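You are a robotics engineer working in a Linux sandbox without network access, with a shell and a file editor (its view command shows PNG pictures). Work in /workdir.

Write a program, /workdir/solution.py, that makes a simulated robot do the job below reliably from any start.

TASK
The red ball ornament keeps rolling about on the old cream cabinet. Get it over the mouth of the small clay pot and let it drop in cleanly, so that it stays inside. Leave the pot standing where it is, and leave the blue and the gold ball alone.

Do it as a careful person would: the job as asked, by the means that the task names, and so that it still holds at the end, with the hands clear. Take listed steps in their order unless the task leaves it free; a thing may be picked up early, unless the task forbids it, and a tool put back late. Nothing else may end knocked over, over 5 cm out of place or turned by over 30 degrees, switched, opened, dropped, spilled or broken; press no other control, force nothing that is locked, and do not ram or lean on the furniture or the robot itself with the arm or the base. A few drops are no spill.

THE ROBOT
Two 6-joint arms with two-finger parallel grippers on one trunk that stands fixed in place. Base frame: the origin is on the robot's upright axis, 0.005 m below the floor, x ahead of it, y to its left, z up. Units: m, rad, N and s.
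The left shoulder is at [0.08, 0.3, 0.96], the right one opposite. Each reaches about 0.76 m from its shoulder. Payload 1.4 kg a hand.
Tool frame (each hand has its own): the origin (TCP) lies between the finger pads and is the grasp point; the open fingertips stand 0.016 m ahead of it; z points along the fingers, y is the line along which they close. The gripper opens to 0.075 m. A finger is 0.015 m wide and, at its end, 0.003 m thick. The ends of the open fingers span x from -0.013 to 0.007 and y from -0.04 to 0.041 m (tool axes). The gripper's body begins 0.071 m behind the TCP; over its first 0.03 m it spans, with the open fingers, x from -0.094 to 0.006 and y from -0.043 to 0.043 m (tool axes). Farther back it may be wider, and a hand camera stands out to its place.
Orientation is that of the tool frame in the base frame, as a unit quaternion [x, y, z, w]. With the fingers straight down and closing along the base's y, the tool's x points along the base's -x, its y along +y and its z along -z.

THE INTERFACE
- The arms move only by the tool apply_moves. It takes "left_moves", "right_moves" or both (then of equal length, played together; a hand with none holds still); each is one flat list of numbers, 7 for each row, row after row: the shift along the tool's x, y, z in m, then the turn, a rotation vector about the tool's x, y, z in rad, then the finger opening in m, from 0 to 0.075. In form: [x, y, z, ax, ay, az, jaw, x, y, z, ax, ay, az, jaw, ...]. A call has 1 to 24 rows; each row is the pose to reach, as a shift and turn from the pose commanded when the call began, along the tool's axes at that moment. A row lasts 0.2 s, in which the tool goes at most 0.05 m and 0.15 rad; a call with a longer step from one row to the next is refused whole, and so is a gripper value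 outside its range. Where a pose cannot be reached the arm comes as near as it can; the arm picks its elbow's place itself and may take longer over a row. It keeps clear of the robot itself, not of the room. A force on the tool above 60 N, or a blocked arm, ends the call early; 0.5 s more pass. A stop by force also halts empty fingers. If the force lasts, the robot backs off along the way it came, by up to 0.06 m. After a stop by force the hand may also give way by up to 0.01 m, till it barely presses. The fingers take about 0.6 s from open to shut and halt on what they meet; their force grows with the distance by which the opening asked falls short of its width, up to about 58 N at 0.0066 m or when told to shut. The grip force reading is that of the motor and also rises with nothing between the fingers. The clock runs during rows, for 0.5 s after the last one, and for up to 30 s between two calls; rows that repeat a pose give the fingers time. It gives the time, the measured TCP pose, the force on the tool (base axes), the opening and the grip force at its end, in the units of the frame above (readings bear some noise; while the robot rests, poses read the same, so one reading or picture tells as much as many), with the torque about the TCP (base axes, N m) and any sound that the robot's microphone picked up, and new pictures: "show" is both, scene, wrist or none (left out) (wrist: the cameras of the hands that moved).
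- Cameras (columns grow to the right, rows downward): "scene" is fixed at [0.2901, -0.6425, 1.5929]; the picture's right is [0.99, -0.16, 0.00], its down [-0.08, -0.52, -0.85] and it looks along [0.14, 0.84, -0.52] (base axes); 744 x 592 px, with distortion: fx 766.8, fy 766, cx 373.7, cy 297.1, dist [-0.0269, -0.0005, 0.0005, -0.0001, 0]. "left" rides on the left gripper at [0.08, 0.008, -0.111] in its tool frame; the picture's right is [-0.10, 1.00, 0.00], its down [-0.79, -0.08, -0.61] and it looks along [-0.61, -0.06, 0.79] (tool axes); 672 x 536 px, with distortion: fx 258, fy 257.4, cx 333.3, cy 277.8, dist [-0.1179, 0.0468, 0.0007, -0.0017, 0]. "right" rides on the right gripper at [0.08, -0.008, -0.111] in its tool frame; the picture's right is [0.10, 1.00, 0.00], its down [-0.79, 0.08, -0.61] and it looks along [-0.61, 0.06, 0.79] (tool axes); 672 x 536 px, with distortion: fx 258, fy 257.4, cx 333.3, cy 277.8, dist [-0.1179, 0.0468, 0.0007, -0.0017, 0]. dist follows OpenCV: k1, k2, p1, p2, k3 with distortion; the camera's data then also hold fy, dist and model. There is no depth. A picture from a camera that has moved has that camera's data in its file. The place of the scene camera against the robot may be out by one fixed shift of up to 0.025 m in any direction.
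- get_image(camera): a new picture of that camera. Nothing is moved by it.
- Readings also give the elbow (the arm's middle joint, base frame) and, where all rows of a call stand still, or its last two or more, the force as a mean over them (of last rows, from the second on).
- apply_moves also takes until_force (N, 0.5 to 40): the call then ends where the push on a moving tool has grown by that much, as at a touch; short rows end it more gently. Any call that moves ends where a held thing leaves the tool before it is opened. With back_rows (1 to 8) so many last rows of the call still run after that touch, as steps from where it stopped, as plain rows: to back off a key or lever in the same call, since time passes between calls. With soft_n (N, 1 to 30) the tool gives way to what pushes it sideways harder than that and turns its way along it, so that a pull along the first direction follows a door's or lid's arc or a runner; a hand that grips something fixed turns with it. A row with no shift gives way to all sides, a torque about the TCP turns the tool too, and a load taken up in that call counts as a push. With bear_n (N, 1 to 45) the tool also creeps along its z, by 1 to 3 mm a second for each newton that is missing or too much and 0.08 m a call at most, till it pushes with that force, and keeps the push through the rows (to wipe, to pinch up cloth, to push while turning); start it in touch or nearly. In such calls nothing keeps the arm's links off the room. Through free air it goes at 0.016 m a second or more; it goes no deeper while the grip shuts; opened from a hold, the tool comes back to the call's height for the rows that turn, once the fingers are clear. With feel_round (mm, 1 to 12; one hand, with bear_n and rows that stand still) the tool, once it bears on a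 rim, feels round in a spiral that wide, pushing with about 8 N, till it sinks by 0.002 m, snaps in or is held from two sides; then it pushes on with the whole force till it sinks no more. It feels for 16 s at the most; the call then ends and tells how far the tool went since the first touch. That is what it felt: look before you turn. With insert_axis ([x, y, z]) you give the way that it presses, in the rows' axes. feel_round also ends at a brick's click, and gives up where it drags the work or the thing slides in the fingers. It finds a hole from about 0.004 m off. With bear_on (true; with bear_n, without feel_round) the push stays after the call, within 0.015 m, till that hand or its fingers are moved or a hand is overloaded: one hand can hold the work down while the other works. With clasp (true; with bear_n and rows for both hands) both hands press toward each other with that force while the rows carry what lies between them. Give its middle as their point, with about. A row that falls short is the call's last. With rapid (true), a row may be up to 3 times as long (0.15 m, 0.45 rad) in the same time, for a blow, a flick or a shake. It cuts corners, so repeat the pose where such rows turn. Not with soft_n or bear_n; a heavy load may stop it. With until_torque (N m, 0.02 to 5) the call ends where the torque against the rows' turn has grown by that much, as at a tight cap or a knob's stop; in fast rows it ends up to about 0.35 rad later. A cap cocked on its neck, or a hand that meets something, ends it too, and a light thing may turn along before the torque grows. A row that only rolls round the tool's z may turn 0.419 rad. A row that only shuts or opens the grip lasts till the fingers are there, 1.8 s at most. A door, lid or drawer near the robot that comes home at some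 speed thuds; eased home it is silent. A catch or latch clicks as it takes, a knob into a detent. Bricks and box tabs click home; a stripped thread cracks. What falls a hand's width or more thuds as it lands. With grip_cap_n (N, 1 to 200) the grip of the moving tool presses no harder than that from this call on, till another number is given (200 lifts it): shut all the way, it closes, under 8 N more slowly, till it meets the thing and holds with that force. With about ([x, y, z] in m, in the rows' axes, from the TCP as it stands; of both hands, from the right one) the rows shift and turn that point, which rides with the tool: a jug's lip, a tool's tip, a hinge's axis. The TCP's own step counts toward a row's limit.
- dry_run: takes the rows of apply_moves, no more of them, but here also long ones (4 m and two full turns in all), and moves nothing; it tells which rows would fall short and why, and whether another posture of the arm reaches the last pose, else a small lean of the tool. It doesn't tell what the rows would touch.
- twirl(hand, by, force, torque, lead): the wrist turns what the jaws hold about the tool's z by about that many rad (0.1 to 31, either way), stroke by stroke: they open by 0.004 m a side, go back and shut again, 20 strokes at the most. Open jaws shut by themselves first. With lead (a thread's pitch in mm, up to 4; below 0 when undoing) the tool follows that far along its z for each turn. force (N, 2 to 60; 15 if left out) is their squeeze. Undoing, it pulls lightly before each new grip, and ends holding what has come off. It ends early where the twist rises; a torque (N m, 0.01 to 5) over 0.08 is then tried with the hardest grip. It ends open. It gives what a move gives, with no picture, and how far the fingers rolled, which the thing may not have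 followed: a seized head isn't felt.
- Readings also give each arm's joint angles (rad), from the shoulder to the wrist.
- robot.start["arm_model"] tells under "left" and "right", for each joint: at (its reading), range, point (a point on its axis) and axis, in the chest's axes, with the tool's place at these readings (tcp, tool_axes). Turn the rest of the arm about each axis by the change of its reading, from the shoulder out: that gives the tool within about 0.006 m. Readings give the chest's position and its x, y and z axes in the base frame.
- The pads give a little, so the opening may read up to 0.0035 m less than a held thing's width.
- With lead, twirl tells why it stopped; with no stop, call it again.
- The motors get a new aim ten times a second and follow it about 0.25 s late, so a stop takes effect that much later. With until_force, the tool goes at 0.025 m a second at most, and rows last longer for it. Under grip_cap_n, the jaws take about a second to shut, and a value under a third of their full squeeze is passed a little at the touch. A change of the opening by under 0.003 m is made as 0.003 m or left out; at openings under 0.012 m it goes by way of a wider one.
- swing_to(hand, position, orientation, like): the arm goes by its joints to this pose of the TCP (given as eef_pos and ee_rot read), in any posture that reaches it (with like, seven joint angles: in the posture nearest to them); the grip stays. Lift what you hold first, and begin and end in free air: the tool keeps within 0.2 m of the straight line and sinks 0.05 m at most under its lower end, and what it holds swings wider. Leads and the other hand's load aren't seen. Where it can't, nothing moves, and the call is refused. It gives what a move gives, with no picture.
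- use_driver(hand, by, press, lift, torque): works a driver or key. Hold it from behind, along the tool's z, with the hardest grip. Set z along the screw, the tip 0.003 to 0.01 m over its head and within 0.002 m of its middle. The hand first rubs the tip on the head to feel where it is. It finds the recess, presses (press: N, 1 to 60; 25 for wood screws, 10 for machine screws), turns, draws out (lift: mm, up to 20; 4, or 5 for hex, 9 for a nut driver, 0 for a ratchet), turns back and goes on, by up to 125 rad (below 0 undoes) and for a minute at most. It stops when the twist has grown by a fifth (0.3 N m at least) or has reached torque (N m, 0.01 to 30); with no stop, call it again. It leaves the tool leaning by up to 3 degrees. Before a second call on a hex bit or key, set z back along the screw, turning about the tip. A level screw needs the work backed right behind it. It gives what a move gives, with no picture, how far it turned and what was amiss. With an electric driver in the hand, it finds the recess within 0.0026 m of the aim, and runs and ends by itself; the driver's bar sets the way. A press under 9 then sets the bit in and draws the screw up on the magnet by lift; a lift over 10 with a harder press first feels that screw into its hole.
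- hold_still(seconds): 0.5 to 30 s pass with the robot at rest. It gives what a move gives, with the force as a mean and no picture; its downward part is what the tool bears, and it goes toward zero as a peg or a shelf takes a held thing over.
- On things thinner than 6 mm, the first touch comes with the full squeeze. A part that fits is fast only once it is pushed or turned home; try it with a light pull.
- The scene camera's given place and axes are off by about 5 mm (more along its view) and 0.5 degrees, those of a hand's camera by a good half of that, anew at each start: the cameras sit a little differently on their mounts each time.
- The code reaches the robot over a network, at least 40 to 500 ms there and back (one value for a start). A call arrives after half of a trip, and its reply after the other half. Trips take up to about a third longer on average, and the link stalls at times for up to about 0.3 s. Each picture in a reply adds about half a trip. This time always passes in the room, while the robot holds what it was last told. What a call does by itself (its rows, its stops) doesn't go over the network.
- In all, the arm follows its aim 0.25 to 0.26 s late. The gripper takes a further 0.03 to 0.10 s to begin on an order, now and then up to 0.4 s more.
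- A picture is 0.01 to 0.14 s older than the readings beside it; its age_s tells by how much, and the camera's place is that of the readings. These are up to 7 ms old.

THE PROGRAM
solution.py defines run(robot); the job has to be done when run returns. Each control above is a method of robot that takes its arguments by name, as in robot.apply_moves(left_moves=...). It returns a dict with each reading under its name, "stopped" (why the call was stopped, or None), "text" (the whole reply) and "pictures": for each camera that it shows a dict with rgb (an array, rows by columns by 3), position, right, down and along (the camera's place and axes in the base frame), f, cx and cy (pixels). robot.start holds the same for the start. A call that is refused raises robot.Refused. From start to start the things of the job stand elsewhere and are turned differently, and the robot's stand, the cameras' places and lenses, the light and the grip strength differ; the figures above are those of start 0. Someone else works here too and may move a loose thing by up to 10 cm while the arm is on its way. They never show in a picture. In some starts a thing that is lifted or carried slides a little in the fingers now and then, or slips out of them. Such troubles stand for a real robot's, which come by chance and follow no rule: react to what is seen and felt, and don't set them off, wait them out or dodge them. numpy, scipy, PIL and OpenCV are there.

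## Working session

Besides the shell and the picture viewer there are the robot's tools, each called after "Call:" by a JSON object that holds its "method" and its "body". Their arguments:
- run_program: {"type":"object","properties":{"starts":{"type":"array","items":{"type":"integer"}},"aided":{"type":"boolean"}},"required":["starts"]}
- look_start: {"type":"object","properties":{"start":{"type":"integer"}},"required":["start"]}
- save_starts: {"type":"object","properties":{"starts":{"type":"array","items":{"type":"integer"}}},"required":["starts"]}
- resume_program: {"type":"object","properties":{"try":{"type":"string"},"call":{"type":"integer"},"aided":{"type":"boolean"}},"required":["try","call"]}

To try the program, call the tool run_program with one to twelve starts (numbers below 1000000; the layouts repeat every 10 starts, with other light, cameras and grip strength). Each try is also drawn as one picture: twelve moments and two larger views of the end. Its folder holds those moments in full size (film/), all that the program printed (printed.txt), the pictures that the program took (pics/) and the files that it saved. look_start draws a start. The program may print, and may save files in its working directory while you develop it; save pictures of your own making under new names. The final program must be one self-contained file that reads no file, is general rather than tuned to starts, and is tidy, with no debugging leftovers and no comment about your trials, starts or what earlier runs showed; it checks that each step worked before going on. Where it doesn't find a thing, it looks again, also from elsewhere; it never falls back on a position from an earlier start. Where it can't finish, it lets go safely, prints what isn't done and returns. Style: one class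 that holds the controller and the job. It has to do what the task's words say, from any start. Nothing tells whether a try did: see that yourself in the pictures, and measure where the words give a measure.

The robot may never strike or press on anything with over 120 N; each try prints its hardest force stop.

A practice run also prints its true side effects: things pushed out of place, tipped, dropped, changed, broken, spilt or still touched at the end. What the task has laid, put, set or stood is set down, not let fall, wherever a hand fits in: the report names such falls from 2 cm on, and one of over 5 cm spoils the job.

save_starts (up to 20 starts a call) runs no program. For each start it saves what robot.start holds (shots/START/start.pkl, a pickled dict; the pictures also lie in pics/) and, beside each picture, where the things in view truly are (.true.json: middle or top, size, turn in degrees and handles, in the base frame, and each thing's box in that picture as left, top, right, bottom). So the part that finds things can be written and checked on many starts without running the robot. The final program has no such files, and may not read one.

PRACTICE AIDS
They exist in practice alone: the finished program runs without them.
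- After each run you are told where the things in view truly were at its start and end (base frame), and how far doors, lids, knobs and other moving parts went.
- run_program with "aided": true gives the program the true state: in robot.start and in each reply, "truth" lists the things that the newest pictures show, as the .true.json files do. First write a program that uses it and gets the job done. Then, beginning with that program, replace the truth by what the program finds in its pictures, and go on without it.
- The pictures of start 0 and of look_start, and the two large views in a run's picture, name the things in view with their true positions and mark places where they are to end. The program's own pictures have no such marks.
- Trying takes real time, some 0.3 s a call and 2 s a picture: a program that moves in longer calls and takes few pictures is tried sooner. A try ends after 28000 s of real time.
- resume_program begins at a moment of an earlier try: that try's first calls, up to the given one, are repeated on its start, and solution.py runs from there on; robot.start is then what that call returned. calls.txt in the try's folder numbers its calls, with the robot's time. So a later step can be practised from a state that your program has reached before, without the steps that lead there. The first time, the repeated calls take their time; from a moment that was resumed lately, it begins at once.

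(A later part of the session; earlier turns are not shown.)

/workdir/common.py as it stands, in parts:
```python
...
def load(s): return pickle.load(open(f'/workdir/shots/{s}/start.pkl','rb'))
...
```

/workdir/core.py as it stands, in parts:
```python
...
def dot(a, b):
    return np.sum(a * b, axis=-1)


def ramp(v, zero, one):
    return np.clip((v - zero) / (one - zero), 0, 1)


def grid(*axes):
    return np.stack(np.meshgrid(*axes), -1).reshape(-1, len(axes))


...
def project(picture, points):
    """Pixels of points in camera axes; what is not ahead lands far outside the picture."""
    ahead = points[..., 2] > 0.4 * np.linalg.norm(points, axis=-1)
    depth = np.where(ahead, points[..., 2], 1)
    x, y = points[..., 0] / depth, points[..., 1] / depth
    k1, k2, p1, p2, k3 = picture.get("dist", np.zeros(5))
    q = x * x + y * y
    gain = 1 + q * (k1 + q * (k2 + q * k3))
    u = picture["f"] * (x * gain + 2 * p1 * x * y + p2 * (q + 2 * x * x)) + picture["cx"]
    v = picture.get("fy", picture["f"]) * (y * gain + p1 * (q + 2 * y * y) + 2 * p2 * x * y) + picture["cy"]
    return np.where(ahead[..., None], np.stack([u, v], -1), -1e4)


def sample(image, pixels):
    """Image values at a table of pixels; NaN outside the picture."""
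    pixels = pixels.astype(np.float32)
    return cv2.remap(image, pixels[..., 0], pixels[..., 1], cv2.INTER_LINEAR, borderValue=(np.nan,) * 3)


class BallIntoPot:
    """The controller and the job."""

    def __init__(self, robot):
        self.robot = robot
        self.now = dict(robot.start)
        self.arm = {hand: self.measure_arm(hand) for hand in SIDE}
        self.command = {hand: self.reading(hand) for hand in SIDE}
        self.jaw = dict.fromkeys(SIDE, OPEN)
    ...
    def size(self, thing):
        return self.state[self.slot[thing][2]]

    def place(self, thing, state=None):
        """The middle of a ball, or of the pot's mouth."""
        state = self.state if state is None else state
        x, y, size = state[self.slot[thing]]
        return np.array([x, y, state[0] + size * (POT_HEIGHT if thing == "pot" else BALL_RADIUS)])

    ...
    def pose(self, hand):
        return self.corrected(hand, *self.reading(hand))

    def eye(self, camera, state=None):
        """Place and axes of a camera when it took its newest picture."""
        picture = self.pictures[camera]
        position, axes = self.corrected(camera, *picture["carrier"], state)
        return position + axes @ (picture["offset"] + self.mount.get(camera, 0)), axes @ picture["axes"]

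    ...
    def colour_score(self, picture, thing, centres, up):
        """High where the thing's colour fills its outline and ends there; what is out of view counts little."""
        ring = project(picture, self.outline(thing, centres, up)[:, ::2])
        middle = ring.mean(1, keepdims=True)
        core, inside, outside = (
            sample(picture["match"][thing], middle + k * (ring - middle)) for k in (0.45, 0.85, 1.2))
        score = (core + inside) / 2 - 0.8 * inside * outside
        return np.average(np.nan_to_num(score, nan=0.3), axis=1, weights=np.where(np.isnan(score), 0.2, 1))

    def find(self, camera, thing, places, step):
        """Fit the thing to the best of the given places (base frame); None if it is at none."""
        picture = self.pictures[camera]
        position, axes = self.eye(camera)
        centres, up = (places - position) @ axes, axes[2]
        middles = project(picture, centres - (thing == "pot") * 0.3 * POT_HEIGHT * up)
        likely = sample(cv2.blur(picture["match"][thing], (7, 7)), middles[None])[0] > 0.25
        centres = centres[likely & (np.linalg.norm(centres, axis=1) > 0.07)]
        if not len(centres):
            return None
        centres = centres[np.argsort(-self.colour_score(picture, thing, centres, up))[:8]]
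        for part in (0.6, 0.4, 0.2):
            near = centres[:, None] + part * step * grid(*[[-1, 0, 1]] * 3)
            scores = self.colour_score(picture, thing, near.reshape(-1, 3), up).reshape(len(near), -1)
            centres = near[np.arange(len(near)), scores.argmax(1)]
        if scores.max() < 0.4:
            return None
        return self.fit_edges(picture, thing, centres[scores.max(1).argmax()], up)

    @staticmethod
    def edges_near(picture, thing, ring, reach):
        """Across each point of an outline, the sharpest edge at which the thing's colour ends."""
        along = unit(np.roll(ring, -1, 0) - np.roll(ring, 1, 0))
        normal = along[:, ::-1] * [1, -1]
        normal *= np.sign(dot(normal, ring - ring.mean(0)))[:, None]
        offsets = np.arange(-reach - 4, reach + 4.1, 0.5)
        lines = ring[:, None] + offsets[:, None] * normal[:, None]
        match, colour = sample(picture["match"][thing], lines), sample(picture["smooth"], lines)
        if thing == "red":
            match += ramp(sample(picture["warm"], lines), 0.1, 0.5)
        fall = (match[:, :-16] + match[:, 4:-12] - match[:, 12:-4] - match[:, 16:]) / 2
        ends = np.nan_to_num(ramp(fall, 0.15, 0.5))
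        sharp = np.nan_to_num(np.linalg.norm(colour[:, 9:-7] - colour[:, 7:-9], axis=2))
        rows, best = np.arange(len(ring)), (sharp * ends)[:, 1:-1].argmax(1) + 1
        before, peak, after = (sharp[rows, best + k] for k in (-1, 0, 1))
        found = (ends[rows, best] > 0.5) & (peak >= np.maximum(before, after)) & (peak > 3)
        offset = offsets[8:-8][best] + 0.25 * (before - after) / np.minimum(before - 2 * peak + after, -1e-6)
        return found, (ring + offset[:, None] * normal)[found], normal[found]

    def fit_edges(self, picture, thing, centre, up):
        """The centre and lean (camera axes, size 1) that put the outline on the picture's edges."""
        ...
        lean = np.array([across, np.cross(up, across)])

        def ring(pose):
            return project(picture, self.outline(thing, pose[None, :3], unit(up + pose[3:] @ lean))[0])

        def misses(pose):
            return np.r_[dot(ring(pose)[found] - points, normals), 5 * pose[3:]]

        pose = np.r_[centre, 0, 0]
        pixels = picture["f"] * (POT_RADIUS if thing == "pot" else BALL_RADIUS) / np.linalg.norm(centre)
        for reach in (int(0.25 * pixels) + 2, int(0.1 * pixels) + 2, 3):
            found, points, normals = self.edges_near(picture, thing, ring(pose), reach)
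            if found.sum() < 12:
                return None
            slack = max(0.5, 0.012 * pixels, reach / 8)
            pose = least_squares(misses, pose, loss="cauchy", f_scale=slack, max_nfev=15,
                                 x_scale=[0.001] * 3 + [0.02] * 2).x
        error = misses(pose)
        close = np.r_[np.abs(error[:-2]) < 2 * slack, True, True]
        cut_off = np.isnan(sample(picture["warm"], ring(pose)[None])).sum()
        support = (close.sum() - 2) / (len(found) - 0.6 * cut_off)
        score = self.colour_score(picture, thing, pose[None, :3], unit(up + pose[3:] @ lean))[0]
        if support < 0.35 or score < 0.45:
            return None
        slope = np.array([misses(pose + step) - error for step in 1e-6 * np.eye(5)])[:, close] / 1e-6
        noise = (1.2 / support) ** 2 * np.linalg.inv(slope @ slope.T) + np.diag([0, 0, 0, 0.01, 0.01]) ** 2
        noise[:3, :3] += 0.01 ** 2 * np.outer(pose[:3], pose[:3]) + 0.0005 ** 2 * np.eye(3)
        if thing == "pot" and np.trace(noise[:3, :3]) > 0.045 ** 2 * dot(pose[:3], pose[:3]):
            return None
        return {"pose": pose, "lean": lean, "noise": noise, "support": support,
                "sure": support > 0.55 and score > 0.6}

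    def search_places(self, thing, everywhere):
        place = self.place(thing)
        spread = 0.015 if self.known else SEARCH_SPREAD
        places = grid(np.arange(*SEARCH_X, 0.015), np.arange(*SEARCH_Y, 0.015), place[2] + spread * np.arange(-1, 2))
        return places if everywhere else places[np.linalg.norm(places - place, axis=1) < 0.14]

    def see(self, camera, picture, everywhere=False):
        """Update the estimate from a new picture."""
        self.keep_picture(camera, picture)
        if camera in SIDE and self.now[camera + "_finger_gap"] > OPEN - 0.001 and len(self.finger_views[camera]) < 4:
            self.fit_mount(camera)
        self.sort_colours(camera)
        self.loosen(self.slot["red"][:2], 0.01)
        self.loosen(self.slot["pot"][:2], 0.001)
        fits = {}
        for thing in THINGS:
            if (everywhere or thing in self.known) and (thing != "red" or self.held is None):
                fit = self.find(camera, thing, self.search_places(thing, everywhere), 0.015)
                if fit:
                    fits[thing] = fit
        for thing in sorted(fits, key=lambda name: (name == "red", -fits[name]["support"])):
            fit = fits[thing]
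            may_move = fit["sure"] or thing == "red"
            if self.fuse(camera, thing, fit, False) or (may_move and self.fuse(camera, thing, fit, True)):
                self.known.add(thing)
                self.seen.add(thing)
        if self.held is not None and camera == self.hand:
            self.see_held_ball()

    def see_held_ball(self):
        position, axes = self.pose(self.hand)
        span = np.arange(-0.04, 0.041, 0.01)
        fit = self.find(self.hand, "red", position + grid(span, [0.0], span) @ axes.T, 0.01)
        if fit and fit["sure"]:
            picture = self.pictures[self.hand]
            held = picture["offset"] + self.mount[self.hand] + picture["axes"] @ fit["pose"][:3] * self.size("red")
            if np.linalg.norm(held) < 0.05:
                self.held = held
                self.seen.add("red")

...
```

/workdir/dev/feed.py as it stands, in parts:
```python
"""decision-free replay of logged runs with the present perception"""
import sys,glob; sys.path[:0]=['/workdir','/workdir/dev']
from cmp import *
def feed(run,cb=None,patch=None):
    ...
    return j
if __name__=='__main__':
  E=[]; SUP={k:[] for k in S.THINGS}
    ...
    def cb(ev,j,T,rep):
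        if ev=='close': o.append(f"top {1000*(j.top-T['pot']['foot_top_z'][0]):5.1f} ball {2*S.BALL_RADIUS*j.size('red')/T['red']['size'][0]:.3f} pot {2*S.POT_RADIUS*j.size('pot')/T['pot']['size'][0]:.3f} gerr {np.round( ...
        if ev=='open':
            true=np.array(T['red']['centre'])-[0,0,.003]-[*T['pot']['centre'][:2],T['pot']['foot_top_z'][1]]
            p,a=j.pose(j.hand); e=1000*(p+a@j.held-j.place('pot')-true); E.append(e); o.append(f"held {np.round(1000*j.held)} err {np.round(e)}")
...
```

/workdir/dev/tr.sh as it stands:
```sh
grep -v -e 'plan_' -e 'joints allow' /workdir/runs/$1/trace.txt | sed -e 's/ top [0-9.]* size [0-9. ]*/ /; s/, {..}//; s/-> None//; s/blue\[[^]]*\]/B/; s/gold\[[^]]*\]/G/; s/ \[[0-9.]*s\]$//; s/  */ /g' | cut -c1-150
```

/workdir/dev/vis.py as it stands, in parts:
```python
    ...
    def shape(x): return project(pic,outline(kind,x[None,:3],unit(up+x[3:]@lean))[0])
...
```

```bash
cd /workdir && sh dev/tr.sh 012_start206 | awk '{n=substr($2,2)+0} n>=14' | grep ' see(' | sed 's/red\[[^]]*\]/R/' | cut -c1-120; python dev/edges.py pot 012_start205:16 012_start206:14,17,19,29,39,40,42 && echo ok
```

```text
 32.3 #14 see(left) G R held [-1. 0.4 -0.9] derr [ -7.3 -9.1 -28.6] gap 0.0524
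 32.3 #15 see(left, False) pot[0.546, -0.149] G R held [-1. 0.4 -0.8] derr [ 0.5 -9.6 -29. ] gap 0.0524
 32.3 #16 see(scene, False) pot[0.546, -0.149] B G R
 34.6 #17 see(left) pot[0.546, -0.149] G R held [-1.1 0.4 -0.7] derr [ 1.2 3.1 -23. ] gap 0.0524
 36.1 #18 see(left) pot[0.546, -0.149] G held [-1.1 0.4 -0.7] derr [0.3 4.1 0.6] gap 0.0524
 37.4 #19 see(left) G held [-1.1 0.4 -0.7] derr [0.3 3.4 3.1] gap 0.0524
 37.4 #20 see(left, False) G held [-1.1 0.4 -0.7] derr [0.4 3.4 3.2] gap 0.0524
 37.4 #21 see(scene, False) B G
 37.4 #22 see(left, True) G held [-1.1 0.4 -0.7] derr [0.5 3.4 3.2] gap 0.0524
 37.4 #23 see(scene, True) B G
 46.9 #26 see(left, True) pot[0.545, -0.149] B held [-1.1 0.4 -0.7] derr [ 184.7 -345.6 -139.9] gap 0.0523
 46.9 #27 see(scene, True) pot[0.545, -0.149] B G
 55.5 #29 see(left) G R held [-1. 0.4 -1. ] derr [ -4.4 -7.6 -33.7] gap 0.0523
 55.5 #30 see(left, False) G R held [-1. 0.5 -0.9] derr [ -5. -7.6 -33.6] gap 0.0523
 55.5 #31 see(scene, False) B G R
 55.5 #32 see(left, True) G R held [-1. 0.4 -0.9] derr [ -5.2 -7.5 -33.5] gap 0.0523
 55.5 #33 see(scene, True) B G R
 64.8 #36 see(left, True) pot[0.544, -0.149] B R held [-3.3 0. 1.4] derr [ 183.5 -343.1 -140.7] gap 0.0523
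 64.8 #37 see(scene, True) pot[0.544, -0.149] B G R
 73.1 #39 see(left) pot[0.545, -0.15] G R held [-1. 0.4 -0.9] derr [ 1. -10.4 -35.3] gap 0.0523
 74.8 #40 see(left) pot[0.545, -0.15] G R held [-1.1 0.4 -0.8] derr [ 1.5 1.4 -22.6] gap 0.0523
 76.3 #41 see(left) pot[0.545, -0.149] G R held [-1. 0.3 -0.9] derr [ 0.2 3.4 -7.3] gap 0.0523
 77.6 #42 see(left) pot[0.545, -0.15] G held [-1. 0.3 -0.9] derr [0.3 3.1 3.1] gap 0.0523
 86.7 #46 see(left) gerr [ 56.3 164.3 -198.2]
ok
```

View /workdir/pics/ov.png

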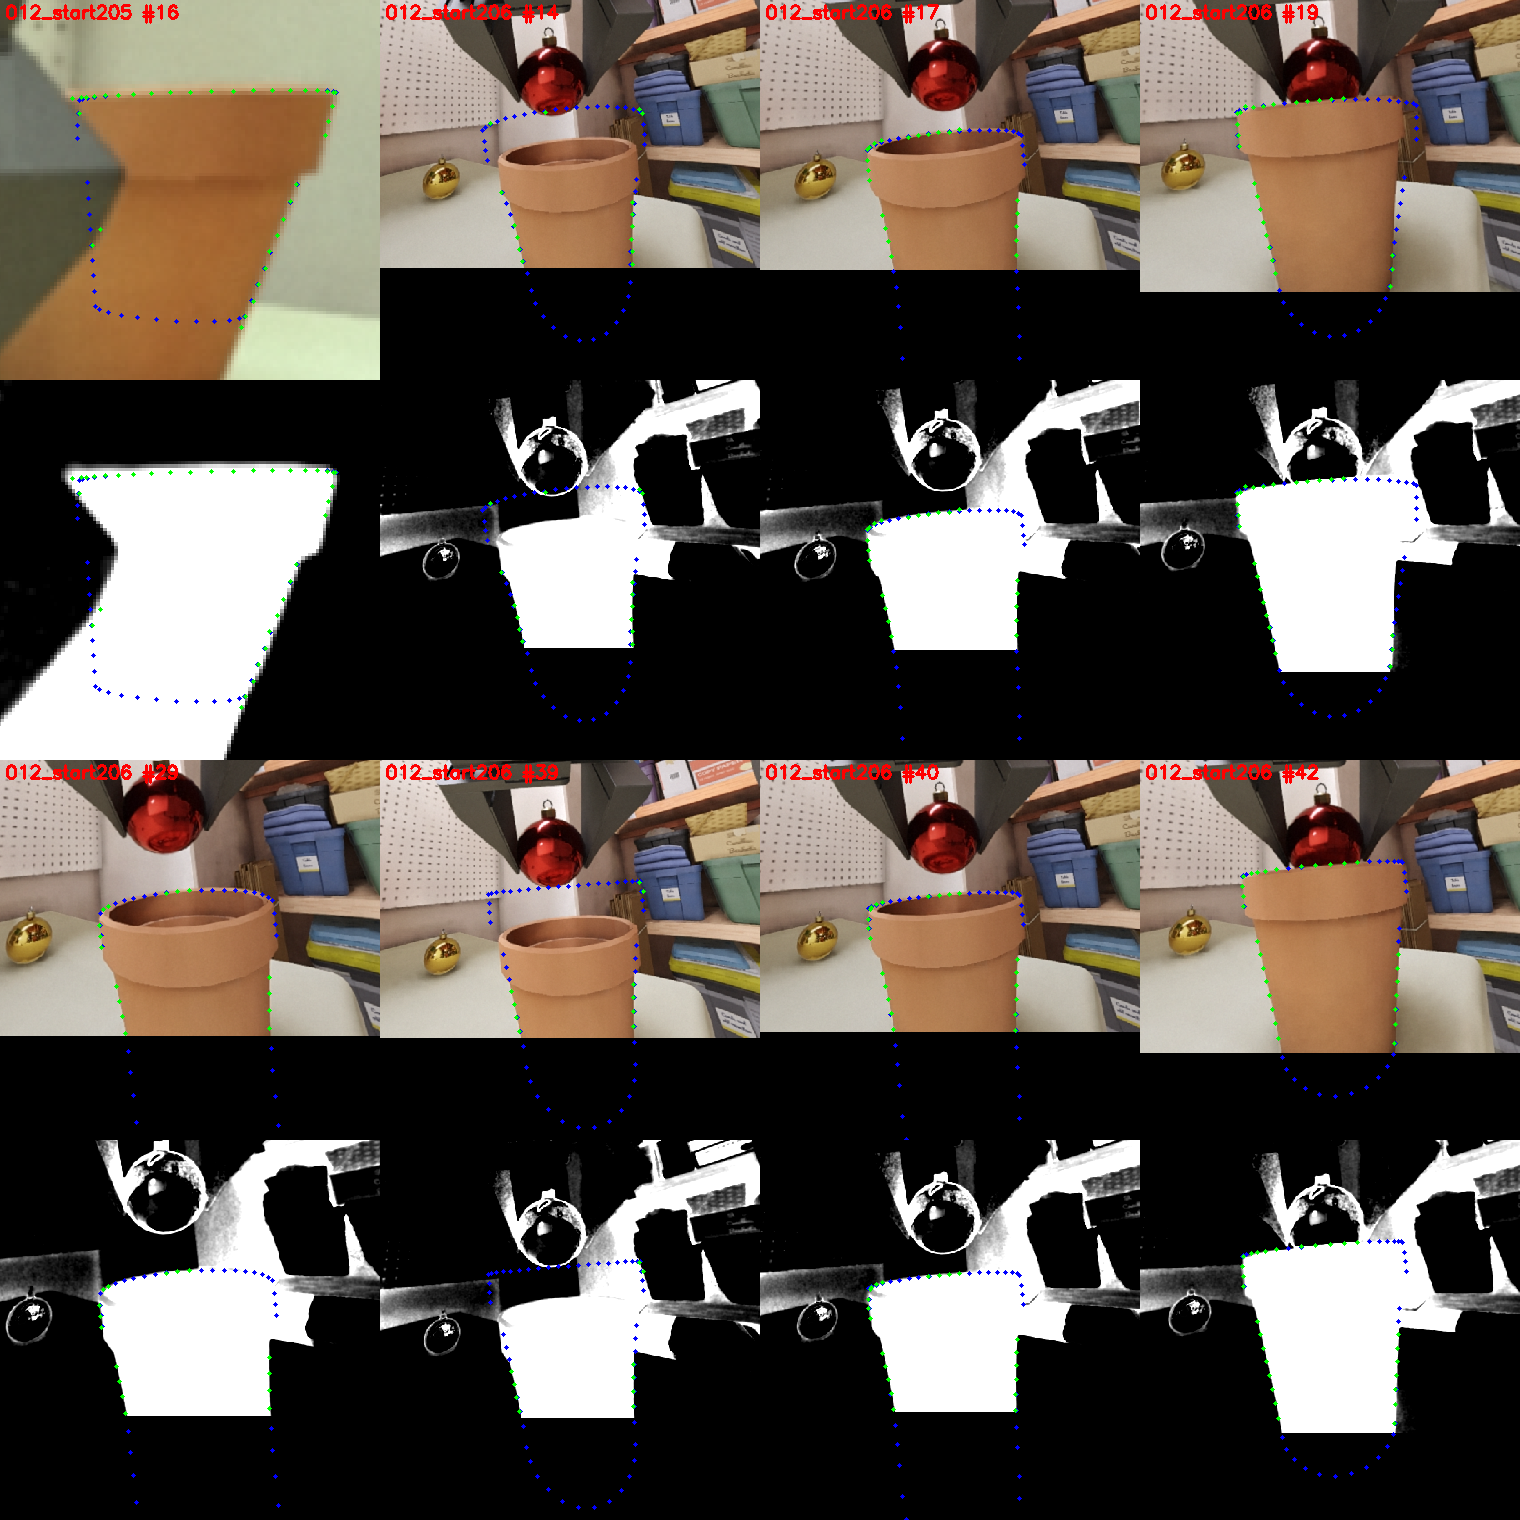

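```bash
cd /workdir && cat > dev/t_pot.py <<'E'
"""per-picture pot sightings in logged runs: misses while over the pot, errors, false moves"""
import sys,glob,time; sys.path[:0]=['/workdir','/workdir/dev']
from feed import *
from multiprocessing import Pool
def one(run):
    run=run.split('/')[-1]; last={}; rows=[]; bad=[]; rel=[]; other=[]
    def patch(j):
        f0=j.find
        def find(cam,thing,*a,**k):
            r=f0(cam,thing,*a,**k); last[thing]=r; return r
        j.find=find
    def cb(ev,j,T,rep):
        true=np.array(T['red']['centre'])-[0,0,.003]-[*T['pot']['centre'][:2],T['pot']['foot_top_z'][1]]
        if ev.startswith('see'):
            for k in j.known:
                if (k!='red' or ('red' in j.seen and j.held is None and np.linalg.norm(true[:2])>.03)) and np.linalg.norm(j.place(k)[:2]-T[k]['centre'][:2])>.03: bad.append(f"#{j.robot.i}{k}")
        if ev=='see '+j.hand and j.held is not None and np.linalg.norm(true[:2])<.03:
            p,a=j.pose(j.hand); e=1000*(p+a@j.held-j.place('pot')-true); f=last.get('pot')
            rows.append((j.robot.i,'pot' in j.seen,f['support'] if f else 0,*e))
        elif ev.startswith('see') and last.get('pot') and j.robot.i<=3: other.append(last['pot']['support'])
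        if ev=='open' and np.linalg.norm(true[:2])<.03:
            p,a=j.pose(j.hand); rel.append(1000*(p+a@j.held-j.place('pot')-true))
    feed(run,cb,patch); return run,rows,bad,rel,other
if __name__=='__main__':
    t=time.time(); out=Pool(2).map(one,sys.argv[1:]); R=np.array([r for o in out for r in o[1]],float); E=np.array([r for o in out for r in o[3]])
    for run,rows,bad,rel,_ in out:
        m=[f"#{r[0]}:{'miss' if not r[1] else ''}{r[2]:.2f}{np.int32(r[3:]).tolist()}" for r in rows if not r[1] or r[2]<.5 or np.abs(r[3:]).max()>7]
        if m or bad: print(run,*m,'BAD' if bad else '',*bad)
    print('n',len(R),'miss',int((R[:,1]==0).sum()),'support',np.percentile(R[:,2],[2,10,50]).round(2),'rms',np.sqrt((R[:,3:]**2).mean(0)).round(1),'release mean',E.mean(0).round(1),'sd',E.std(0).round(1),'lookout support',np.percentile([s for o in out for s in o[4]],[0,10,50]).round(2),f'{time.time()-t:.0f}s')
E
python dev/t_pot.py runs/009_* runs/011_* runs/012_*
cp core.py dev/core_v2.py
sed -i 's/        if thing == "red":\n            match +=/XX/' core.py
python - <<'E'
s=open('core.py').read()
s=s.replace('''        if thing == "red":
            match +=''','''        if thing in ("red", "pot"):
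            match +=''')
open('core.py','w').write(s)
E
python dev/t_pot.py runs/009_* runs/011_* runs/012_*
```

```text
009_start9 BAD #2gold
011_start105 #15:0.43[-6, 3, -4] #16:0.48[-3, 1, -4] #18:0.48[-2, 1, -3] #19:0.48[-1, 1, -3] #22:miss0.79[-2, 0, -3] 
011_start107 BAD #2gold
012_start201 #15:miss0.00[5, 0, -5] #16:miss0.00[5, 0, -5] #18:miss0.00[3, 0, -5] #19:miss0.00[4, 0, -5] #24:0.41[1, 0, -5] #25:0.50[0, 0, -3] 
012_start202 #17:miss0.00[0, 0, -3] #18:miss0.00[0, 0, -3] 
012_start205 BAD #16pot #17pot #18pot #19pot #20pot #21pot
012_start206 #14:miss0.00[6, 2, -4] #15:0.44[-1, 2, -3] #17:0.47[-2, 1, -3] #19:miss0.46[-1, 1, -3] #20:miss0.53[-1, 1, -3] #22:miss0.53[-1, 1, -3] #29:0.39[-1, 2, -3] #30:miss0.00[-1, 2, -3] #32:miss0.00[-1, 1, -3] #39:miss0.00[0, 1, -4] 
n 137 miss 14 support [0.   0.45 0.76] rms [3.  1.5 2.4] release mean [-2.4  0.4 -0.6] sd [1.6 1.5 1.6] lookout support [0.59 0.68 0.84] 34s
009_start6 #14:0.65[10, -3, -2] 
009_start9 BAD #2gold
011_start105 #16:miss0.00[0, 0, -2] 
011_start107 BAD #2gold
011_start108 #18:0.74[-11, 2, 5] 
011_start112 #36:miss0.70[-11, 8, 0] 
012_start201 #15:miss0.00[5, 0, -5] #16:miss0.00[5, 0, -5] #18:miss0.00[3, 0, -5] #19:miss0.00[3, 0, -5] 
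012_start202 #17:0.56[-8, 1, 1] #18:0.53[-8, 1, 1] 
012_start203 #13:0.67[-9, 4, 0] 
012_start205 #40:0.70[-8, 3, 0] #42:0.81[-7, 3, 1] BAD #16pot
012_start206 #19:miss0.49[0, 0, -4] #42:miss0.47[-1, 1, -2] 
n 137 miss 8 support [0.   0.62 0.8 ] rms [3.5 1.9 2.4] release mean [-2.2  0.4 -0.1] sd [1.8 1.5 1.7] lookout support [0.61 0.71 0.89] 33s
```

```bash
cd /workdir && python dev/edges.py pot 012_start201:15 012_start202:17 009_start6:14 011_start108:18 011_start112:36 012_start203:13 012_start205:40 012_start206:42 && echo ok
```

```text
ok
```

View /workdir/pics/ov.png

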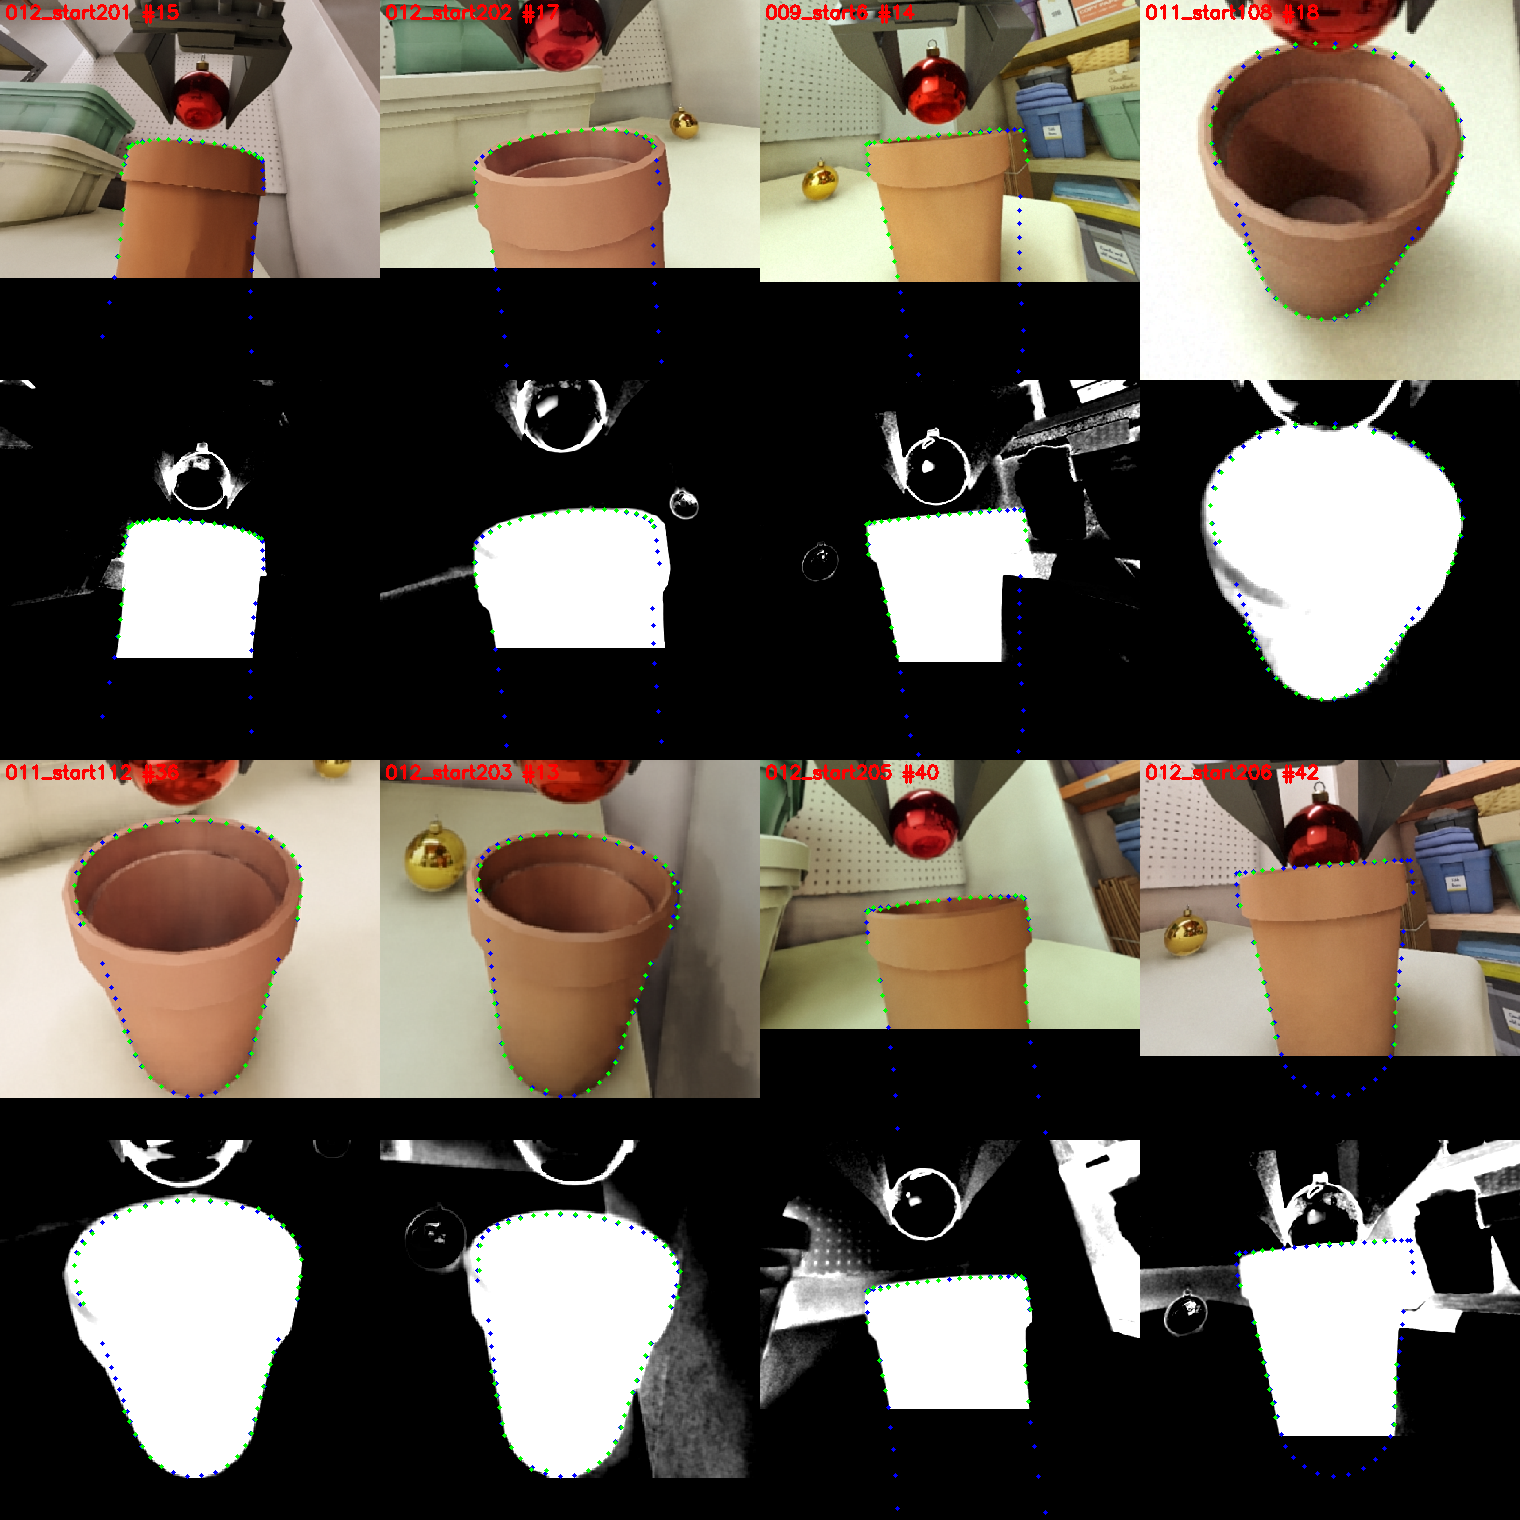

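```bash
cd /workdir && cp dev/core_v2.py core.py && python - <<'E'
s=open('core.py').read()
s=s.replace('''        match, colour = sample(picture["match"][thing], lines), sample(picture["smooth"], lines)
        if thing == "red":
            match += ramp(sample(picture["warm"], lines), 0.1, 0.5)
''','''        match, colour = sample(picture["match"][thing], lines), sample(picture["smooth"], lines)
        warm = sample(picture["warm"], lines)
        if thing == "red":
            match += ramp(warm, 0.1, 0.5)
        elif thing == "pot":
            behind = np.clip(np.nan_to_num(warm[:, -6:].mean(1, keepdims=True)), 0.05, 0.25)
            match = np.minimum(match, ramp(warm - behind, 0.03, 0.13))
''')
open('core.py','w').write(s)
E
python dev/t_pot.py runs/009_* runs/011_* runs/012_*
python - <<'E'
s=open('core.py').read()
s=s.replace('''        pose = np.r_[centre, 0, 0]
''','''        def slopes(pose):
            error = misses(pose)
            return error, np.array([misses(pose + step) - error for step in 1e-6 * np.eye(5)]).T / 1e-6

        pose = np.r_[centre, 0, 0]
''')
s=s.replace('''            pose = least_squares(misses, pose, loss''','''            pose += consensus(*slopes(pose), slack)
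            pose = least_squares(misses, pose, loss''')
s=s.replace('''        error = misses(pose)
        close =''','''        error, slope = slopes(pose)
        close =''')
s=s.replace('''        slope = np.array([misses(pose + step) - error for step in 1e-6 * np.eye(5)])[:, close] / 1e-6
''','')
s=s.replace("np.linalg.inv(slope @ slope.T) + np.diag","np.linalg.inv(slope[close].T @ slope[close]) + np.diag")
s=s.replace('''class BallIntoPot:''','''def consensus(error, slope, slack):
    """The step that brings most of a linear fit's errors within the slack; the last two always count."""
    chosen = np.random.default_rng(0).random((200, len(error))) < 8 / len(error)
    chosen[:, -2:] = True
    steps = -np.linalg.pinv(chosen[..., None] * slope) @ error
    steps[0] = 0
    return steps[np.minimum(np.abs(error + steps @ slope.T), 2 * slack).sum(1).argmin()]


class BallIntoPot:''')
open('core.py','w').write(s)
E
python dev/t_pot.py runs/009_* runs/011_* runs/012_*
```

```text
009_start9 BAD #2gold
011_start105 #15:0.48[0, 0, -2] #16:0.48[0, 0, -2] #18:0.45[-1, 2, -5] #19:0.48[-2, 2, -5] 
011_start107 BAD #2gold
012_start201 #15:miss0.00[5, 0, -5] #16:miss0.00[5, 0, -5] #18:miss0.00[3, 0, -5] #19:miss0.00[3, 0, -5] #24:0.41[0, 0, -5] #25:0.48[0, 0, -5] 
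012_start202 #17:miss0.00[0, 1, -5] #18:miss0.00[0, 0, -5] 
012_start206 #20:miss0.50[-1, 1, -3] #22:miss0.54[-1, 1, -3] #29:miss0.00[0, 1, -4] #30:miss0.00[1, 1, -4] #32:miss0.00[1, 1, -4] #39:miss0.00[1, 1, -4] 
n 137 miss 12 support [0.   0.48 0.78] rms [2.8 1.5 2.4] release mean [-2.3  0.3 -0.5] sd [1.6 1.5 1.8] lookout support [0.59 0.69 0.87] 34s
009_start9 BAD #2gold
011_start105 #16:0.48[0, 0, -2] #18:0.43[0, 0, -2] 
011_start107 BAD #2gold
012_start201 #15:miss0.00[5, 0, -5] #16:miss0.00[5, 0, -5] #18:miss0.00[4, 0, -5] #19:miss0.00[4, 0, -5] 
012_start202 #17:0.47[-4, 2, -1] 
012_start206 #30:0.48[-1, 1, -2] 
n 137 miss 4 support [0.   0.52 0.78] rms [2.9 1.5 2.1] release mean [-2.4  0.4 -0.4] sd [1.6 1.5 1.6] lookout support [0.59 0.7  0.87] 37s
```

```bash
cd /workdir && cat > dev/t_dbg.py <<'E'
import sys; sys.path[:0]=['/workdir','/workdir/dev']
from feed import *
thing0,run,idx=sys.argv[1],sys.argv[2],int(sys.argv[3])
def patch(j):
    f0=j.fit_edges
    def tr(frame,ev,arg):
        if frame.f_code.co_name!='fit_edges': return None
        def loc(frame,ev,arg):
            if ev=='return':
                L=frame.f_locals; print({k:np.round(L[k],3) for k in('centre','pose','support','score','cut_off','pixels','slack') if k in L},L['found'].sum(),np.sqrt(np.diag(L['noise'])).round(4) if 'noise' in L else None)
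            return loc
        return loc
    def fe(p,thing,*a):
        if thing==thing0 and j.robot.i==idx: sys.settrace(tr)
        r=f0(p,thing,*a); sys.settrace(None); return r
    j.fit_edges=fe
def cb(ev,j,T,rep):
    if abs(j.robot.i-idx)<=1 and ev.startswith('see'): print(j.robot.i,ev,j.place(thing0).round(3),T[thing0]['centre'],j.seen)
feed(run,cb,patch)
E
python dev/t_dbg.py pot 012_start201 15; python dev/t_dbg.py gold 009_start9 2;  python dev/t_dbg.py gold 011_start107 2; python dev/edges.py gold 009_start9:2 011_start107:2 && cp pics/ov.png pics/ov1.png && python dev/edges.py pot 012_start201:15 012_start202:17 011_start105:18 && python -c "
import cv2,numpy as np
a=cv2.imread('pics/ov1.png')[:,:760];b=cv2.imread('pics/ov.png')[:,:1140]
cv2.imwrite('pics/ov.png',cv2.resize(np.hstack([a,b]),None,fx=.75,fy=.75,interpolation=cv2.INTER_AREA))"
```

```text
14 see right [ 0.564 -0.295  0.991] [0.568, -0.289, 0.947] {'gold', 'red'}
{'centre': array([ 0.007, -0.047,  0.126]), 'pose': array([ 0.005, -0.043,  0.121,  0.011, -0.024]), 'support': np.float64(0.563), 'score': np.float64(0.3), 'cut_off': np.int64(19), 'pixels': np.float64(95.132), 'slack': np.float64(1.142)} 25 None
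15 see right [ 0.564 -0.295  0.991] [0.568, -0.289, 0.947] {'red'}
16 see right [ 0.564 -0.295  0.991] [0.568, -0.289, 0.947] {'red'}
{'centre': array([-0.238, -0.107,  0.698]), 'pose': array([-0.241, -0.108,  0.708,  0.   , -0.   ]), 'support': np.float64(0.85), 'score': np.float64(0.85), 'cut_off': np.int64(0), 'pixels': np.float64(9.348), 'slack': np.float64(0.5)} 38 [0.0066 0.0034 0.0197 0.2825 0.2825]
2 see left [ 0.745 -0.214  0.912] [0.712, -0.192, 0.932] {'gold', 'blue', 'pot', 'red'}
3 see right [ 0.73  -0.196  0.92 ] [0.712, -0.192, 0.932] {'gold', 'blue', 'pot', 'red'}
{'centre': array([-0.261, -0.117,  0.613]), 'pose': array([-0.291, -0.131,  0.684, -0.   , -0.   ]), 'support': np.float64(0.775), 'score': np.float64(0.927), 'cut_off': np.int64(0), 'pixels': np.float64(10.303), 'slack': np.float64(0.5)} 39 [0.0086 0.0042 0.0206 0.3098 0.3098]
2 see left [ 0.717 -0.235  0.899] [0.691, -0.212, 0.921] {'pot', 'blue', 'gold', 'red'}
3 see right [ 0.707 -0.216  0.908] [0.691, -0.212, 0.921] {'pot', 'blue', 'gold', 'red'}
```

View /workdir/pics/ov.png

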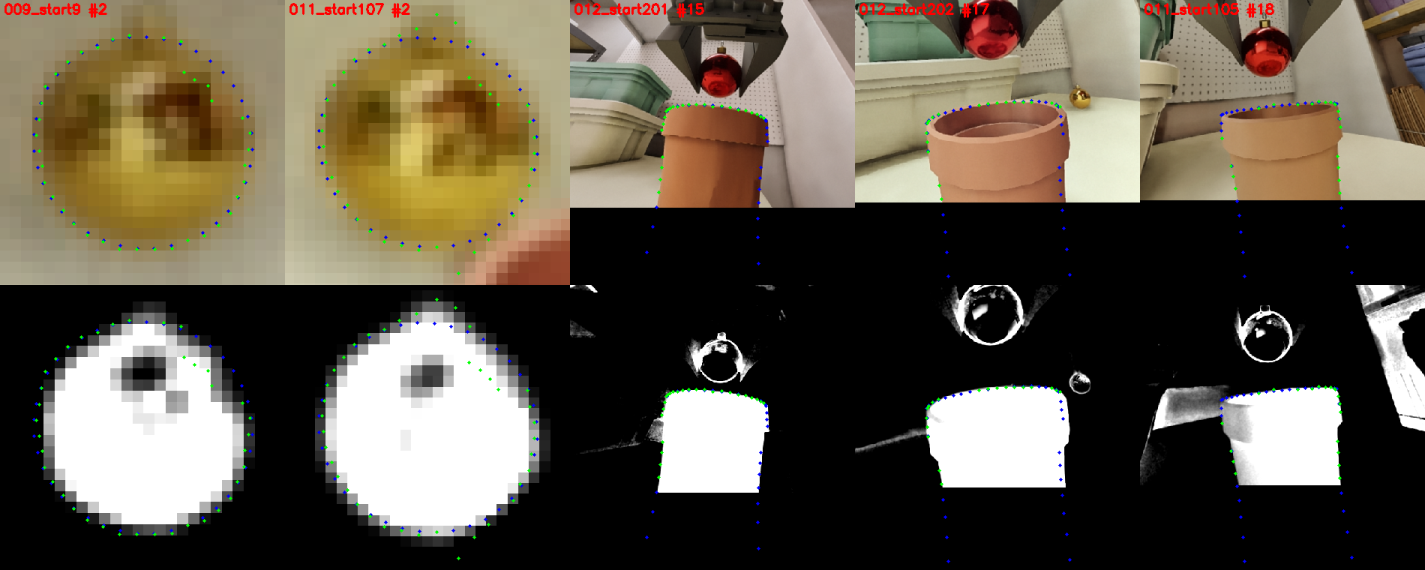

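```bash
cd /workdir && python - <<'E'
from common import *
D=np.array([load(s)['pictures'][c]['dist'][:2]+[load(s)['pictures'][c]['f']] if isinstance(load(s)['pictures'][c]['dist'],list) else [*load(s)['pictures'][c]['dist'][:2],load(s)['pictures'][c]['f']] for s in range(0,60,2) for c in('left',)])
print(D.min(0),D.max(0))
s=open('core.py').read()
s=s.replace('''    ahead = points[..., 2] > 0.4 * np.linalg.norm(points, axis=-1)
    depth = np.where(ahead, points[..., 2], 1)
''','''    depth = np.maximum(points[..., 2], 0.4 * np.linalg.norm(points[..., :2], axis=-1) + 1e-9)
''')
s=s.replace("    q = x * x + y * y\n","    q = np.minimum(x * x + y * y, 3.5)\n")
s=s.replace("    return np.where(ahead[..., None], np.stack([u, v], -1), -1e4)\n","    return np.stack([u, v], -1)\n")
s=s.replace("        middle = ring.mean(1, keepdims=True)\n",'        middle = np.clip(ring, 0, picture["warm"].shape[::-1]).mean(1, keepdims=True)\n')
s=s.replace('''"sure": support > 0.55 and score > 0.6}''','''"sure": support > (0.65 if thing == "pot" else 0.55) and score > 0.6}''')
open('core.py','w').write(s)
E
python dev/t_pot.py runs/009_* runs/011_* runs/012_*; ls dev
```

```text
[-1.179e-01  4.680e-02  2.580e+02] [-1.179e-01  4.680e-02  2.580e+02]
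009_start9 BAD #2gold
011_start105 #18:0.48[0, 0, -3] 
011_start107 BAD #2gold
012_start206 #14:0.43[4, 0, -3] #15:0.43[9, -1, -4] #30:miss0.43[-1, 2, -2] #39:0.38[17, -4, -5] #40:miss0.00[15, -3, -4] 
n 137 miss 2 support [0.43 0.55 0.79] rms [3.6 1.6 2.1] release mean [-2.5  0.4 -0.4] sd [1.8 1.6 1.7] lookout support [0.65 0.7  0.87] 39s
aided1.py
cmp.py
colours.pkl
colours.py
colours2.py
core_v1.py
core_v2.py
edges.py
events.py
feed.py
hand.pkl
overlay.py
replay.py
sheet.py
t_112.py
t_carry.py
t_dbg.py
t_env.py
t_err.py
t_hand.py
t_l2.py
t_l2b.py
t_mc.py
t_mount.py
t_paths.py
t_plan.py
t_play.py
t_pot.py
t_scene.py
t_servo.py
tr.sh
vis.py
wrap.py
```

```bash
cd /workdir && python dev/t_dbg.py pot 012_start206 39; python dev/edges.py pot 012_start206:14,15,39,40 && echo ok; cat dev/t_scene.py
```

```text
{'centre': array([-0.013, -0.048,  0.114]), 'pose': array([-0.018, -0.057,  0.11 , -0.05 ,  0.051]), 'support': np.float64(0.385), 'score': np.float64(0.686), 'cut_off': np.int64(25), 'pixels': np.float64(102.732), 'slack': np.float64(1.233)} 15 [0.001  0.0022 0.0017 0.0321 0.0552]
39 see left [ 0.543 -0.15   1.01 ] [0.543, -0.152, 0.957] {'pot', 'gold', 'red'}
40 see left [ 0.541 -0.15   1.01 ] [0.543, -0.152, 0.957] {'gold', 'red'}
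ok
import sys,time; sys.path[:0]=['/workdir','/workdir/dev']
from common import *; from vis import *
tiles=[]; st={k:[] for k in('red','blue','gold','pot')}
for s in range(60):
    p=load(s)['pictures']['scene']; n=named(s); t0=time.time(); f=find(p); dt=time.time()-t0
    err={}
    for k,r in f.items():
        z=n['top']+(n['potsize'][2] if k=='pot' else n['size'][0]/2); v=r['R']@r['c']; t=(z-r['eye'][2])/v[2]; err[k]=(r['eye']+t*v)[:2]-n[k][:2]
        if np.linalg.norm(err[k])>.06: print(s,k,'false',np.round(r['eye']+t*v,2),np.round([t,r['score'],r['support'],r['rms']],2))
        else: st[k].append([t*(POT[-1,0]*2/n['potsize'][0] if k=='pot' else 2*BALL/n['size'][0]),r['score'],r['support'],r['rms'],1000*np.linalg.norm(err[k]),1000*np.linalg.norm(err[k]-err['red'])])
    for k in('red','pot'):
        if k not in f: print(s,k,'missing')
    if 'pot' in f: im=draw(p,f['pot'],120); cv2.putText(im,str(s),(0,12),0,.45,(255,0,0),1); tiles.append(im)
print(dt)
for k,v in st.items(): print(k,len(v),'scale score support rms err relerr\n',np.round(np.percentile(v,[0,5,50,95,100],axis=0),2))
while len(tiles)%10: tiles.append(tiles[0]*0)
cv2.imwrite('/workdir/pics/fit.png',np.vstack([np.hstack(tiles[i:i+10]) for i in range(0,len(tiles),10)]))
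```

View /workdir/pics/ov.png

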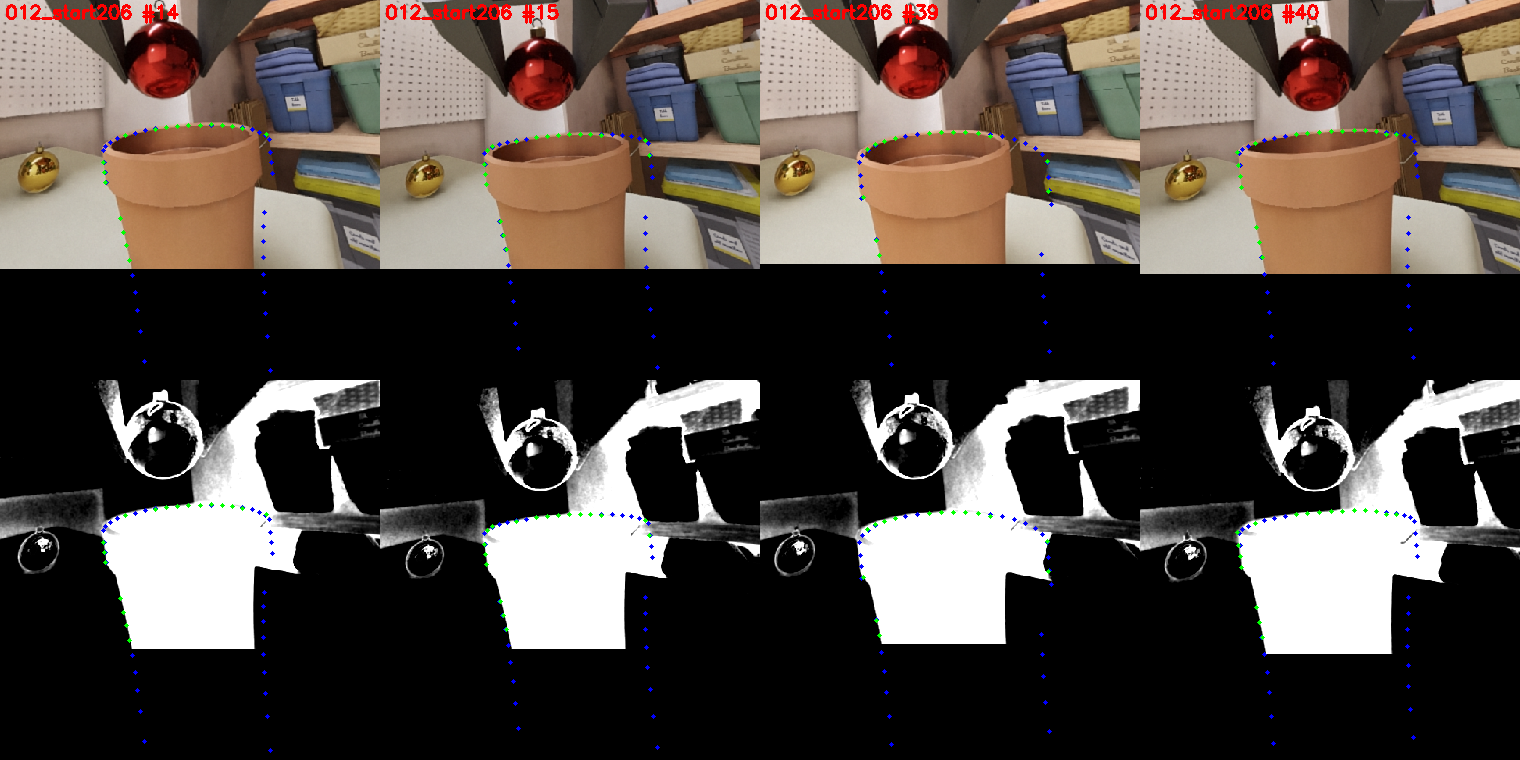

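```bash
cd /workdir && python - <<'E'
s=open('core.py').read()
s=s.replace("        normal *= np.sign(dot(normal, ring - ring.mean(0)))[:, None]\n","        normal *= np.sign(np.sum(normal * (ring - ring.mean(0))))\n")
open('core.py','w').write(s)
E
python dev/t_pot.py runs/009_* runs/011_* runs/012_*; cp core.py dev/core_v3.py
python - <<'E'
s=open('core.py').read()
s=s.replace('''    def find(self, camera, thing, places, step):
        """Fit the thing to the best of the given places (base frame); None if it is at none."""
''','''    def find(self, camera, thing, expected, places, step):
        """Fit the thing where it is expected or at the best of other places (base frame); None if it is at none."""
''')
s=s.replace('''        return self.fit_edges(picture, thing, centres[scores.max(1).argmax()], up)
''','''        seeds = centres[scores.max(1).argmax()], (expected - position) @ axes / self.size(thing)
        fits = [self.fit_edges(picture, thing, seed, up) for seed in seeds]
        return max(filter(None, fits), key=lambda fit: fit["support"], default=None)
''')
s=s.replace("self.find(camera, thing, self.search_places(","self.find(camera, thing, self.place(thing), self.search_places(")
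s=s.replace('''        fit = self.find(self.hand, "red", position + grid(span, [0.0], span) @ axes.T, 0.01)''','''        fit = self.find(self.hand, "red", position + axes @ self.held, position + grid(span, [0], span) @ axes.T, 0.01)''')
open('core.py','w').write(s)
E
python dev/t_pot.py runs/009_* runs/011_* runs/012_*
```

```text
009_start9 BAD #2gold
011_start105 #18:0.48[0, 0, -3] 
011_start107 BAD #2gold
012_start206 #14:0.43[4, 0, -3] #15:0.43[9, -1, -4] #30:miss0.43[-1, 2, -2] #39:0.38[17, -4, -5] #40:miss0.00[15, -3, -4] 
n 137 miss 2 support [0.43 0.55 0.79] rms [3.6 1.6 2.1] release mean [-2.5  0.4 -0.4] sd [1.8 1.6 1.7] lookout support [0.65 0.7  0.87] 38s
009_start9 BAD #2gold
011_start107 BAD #2gold
n 137 miss 0 support [0.51 0.58 0.79] rms [2.9 1.5 1.9] release mean [-2.6  0.4 -0.3] sd [1.8 1.6 1.7] lookout support [0.65 0.71 0.87] 56s
```

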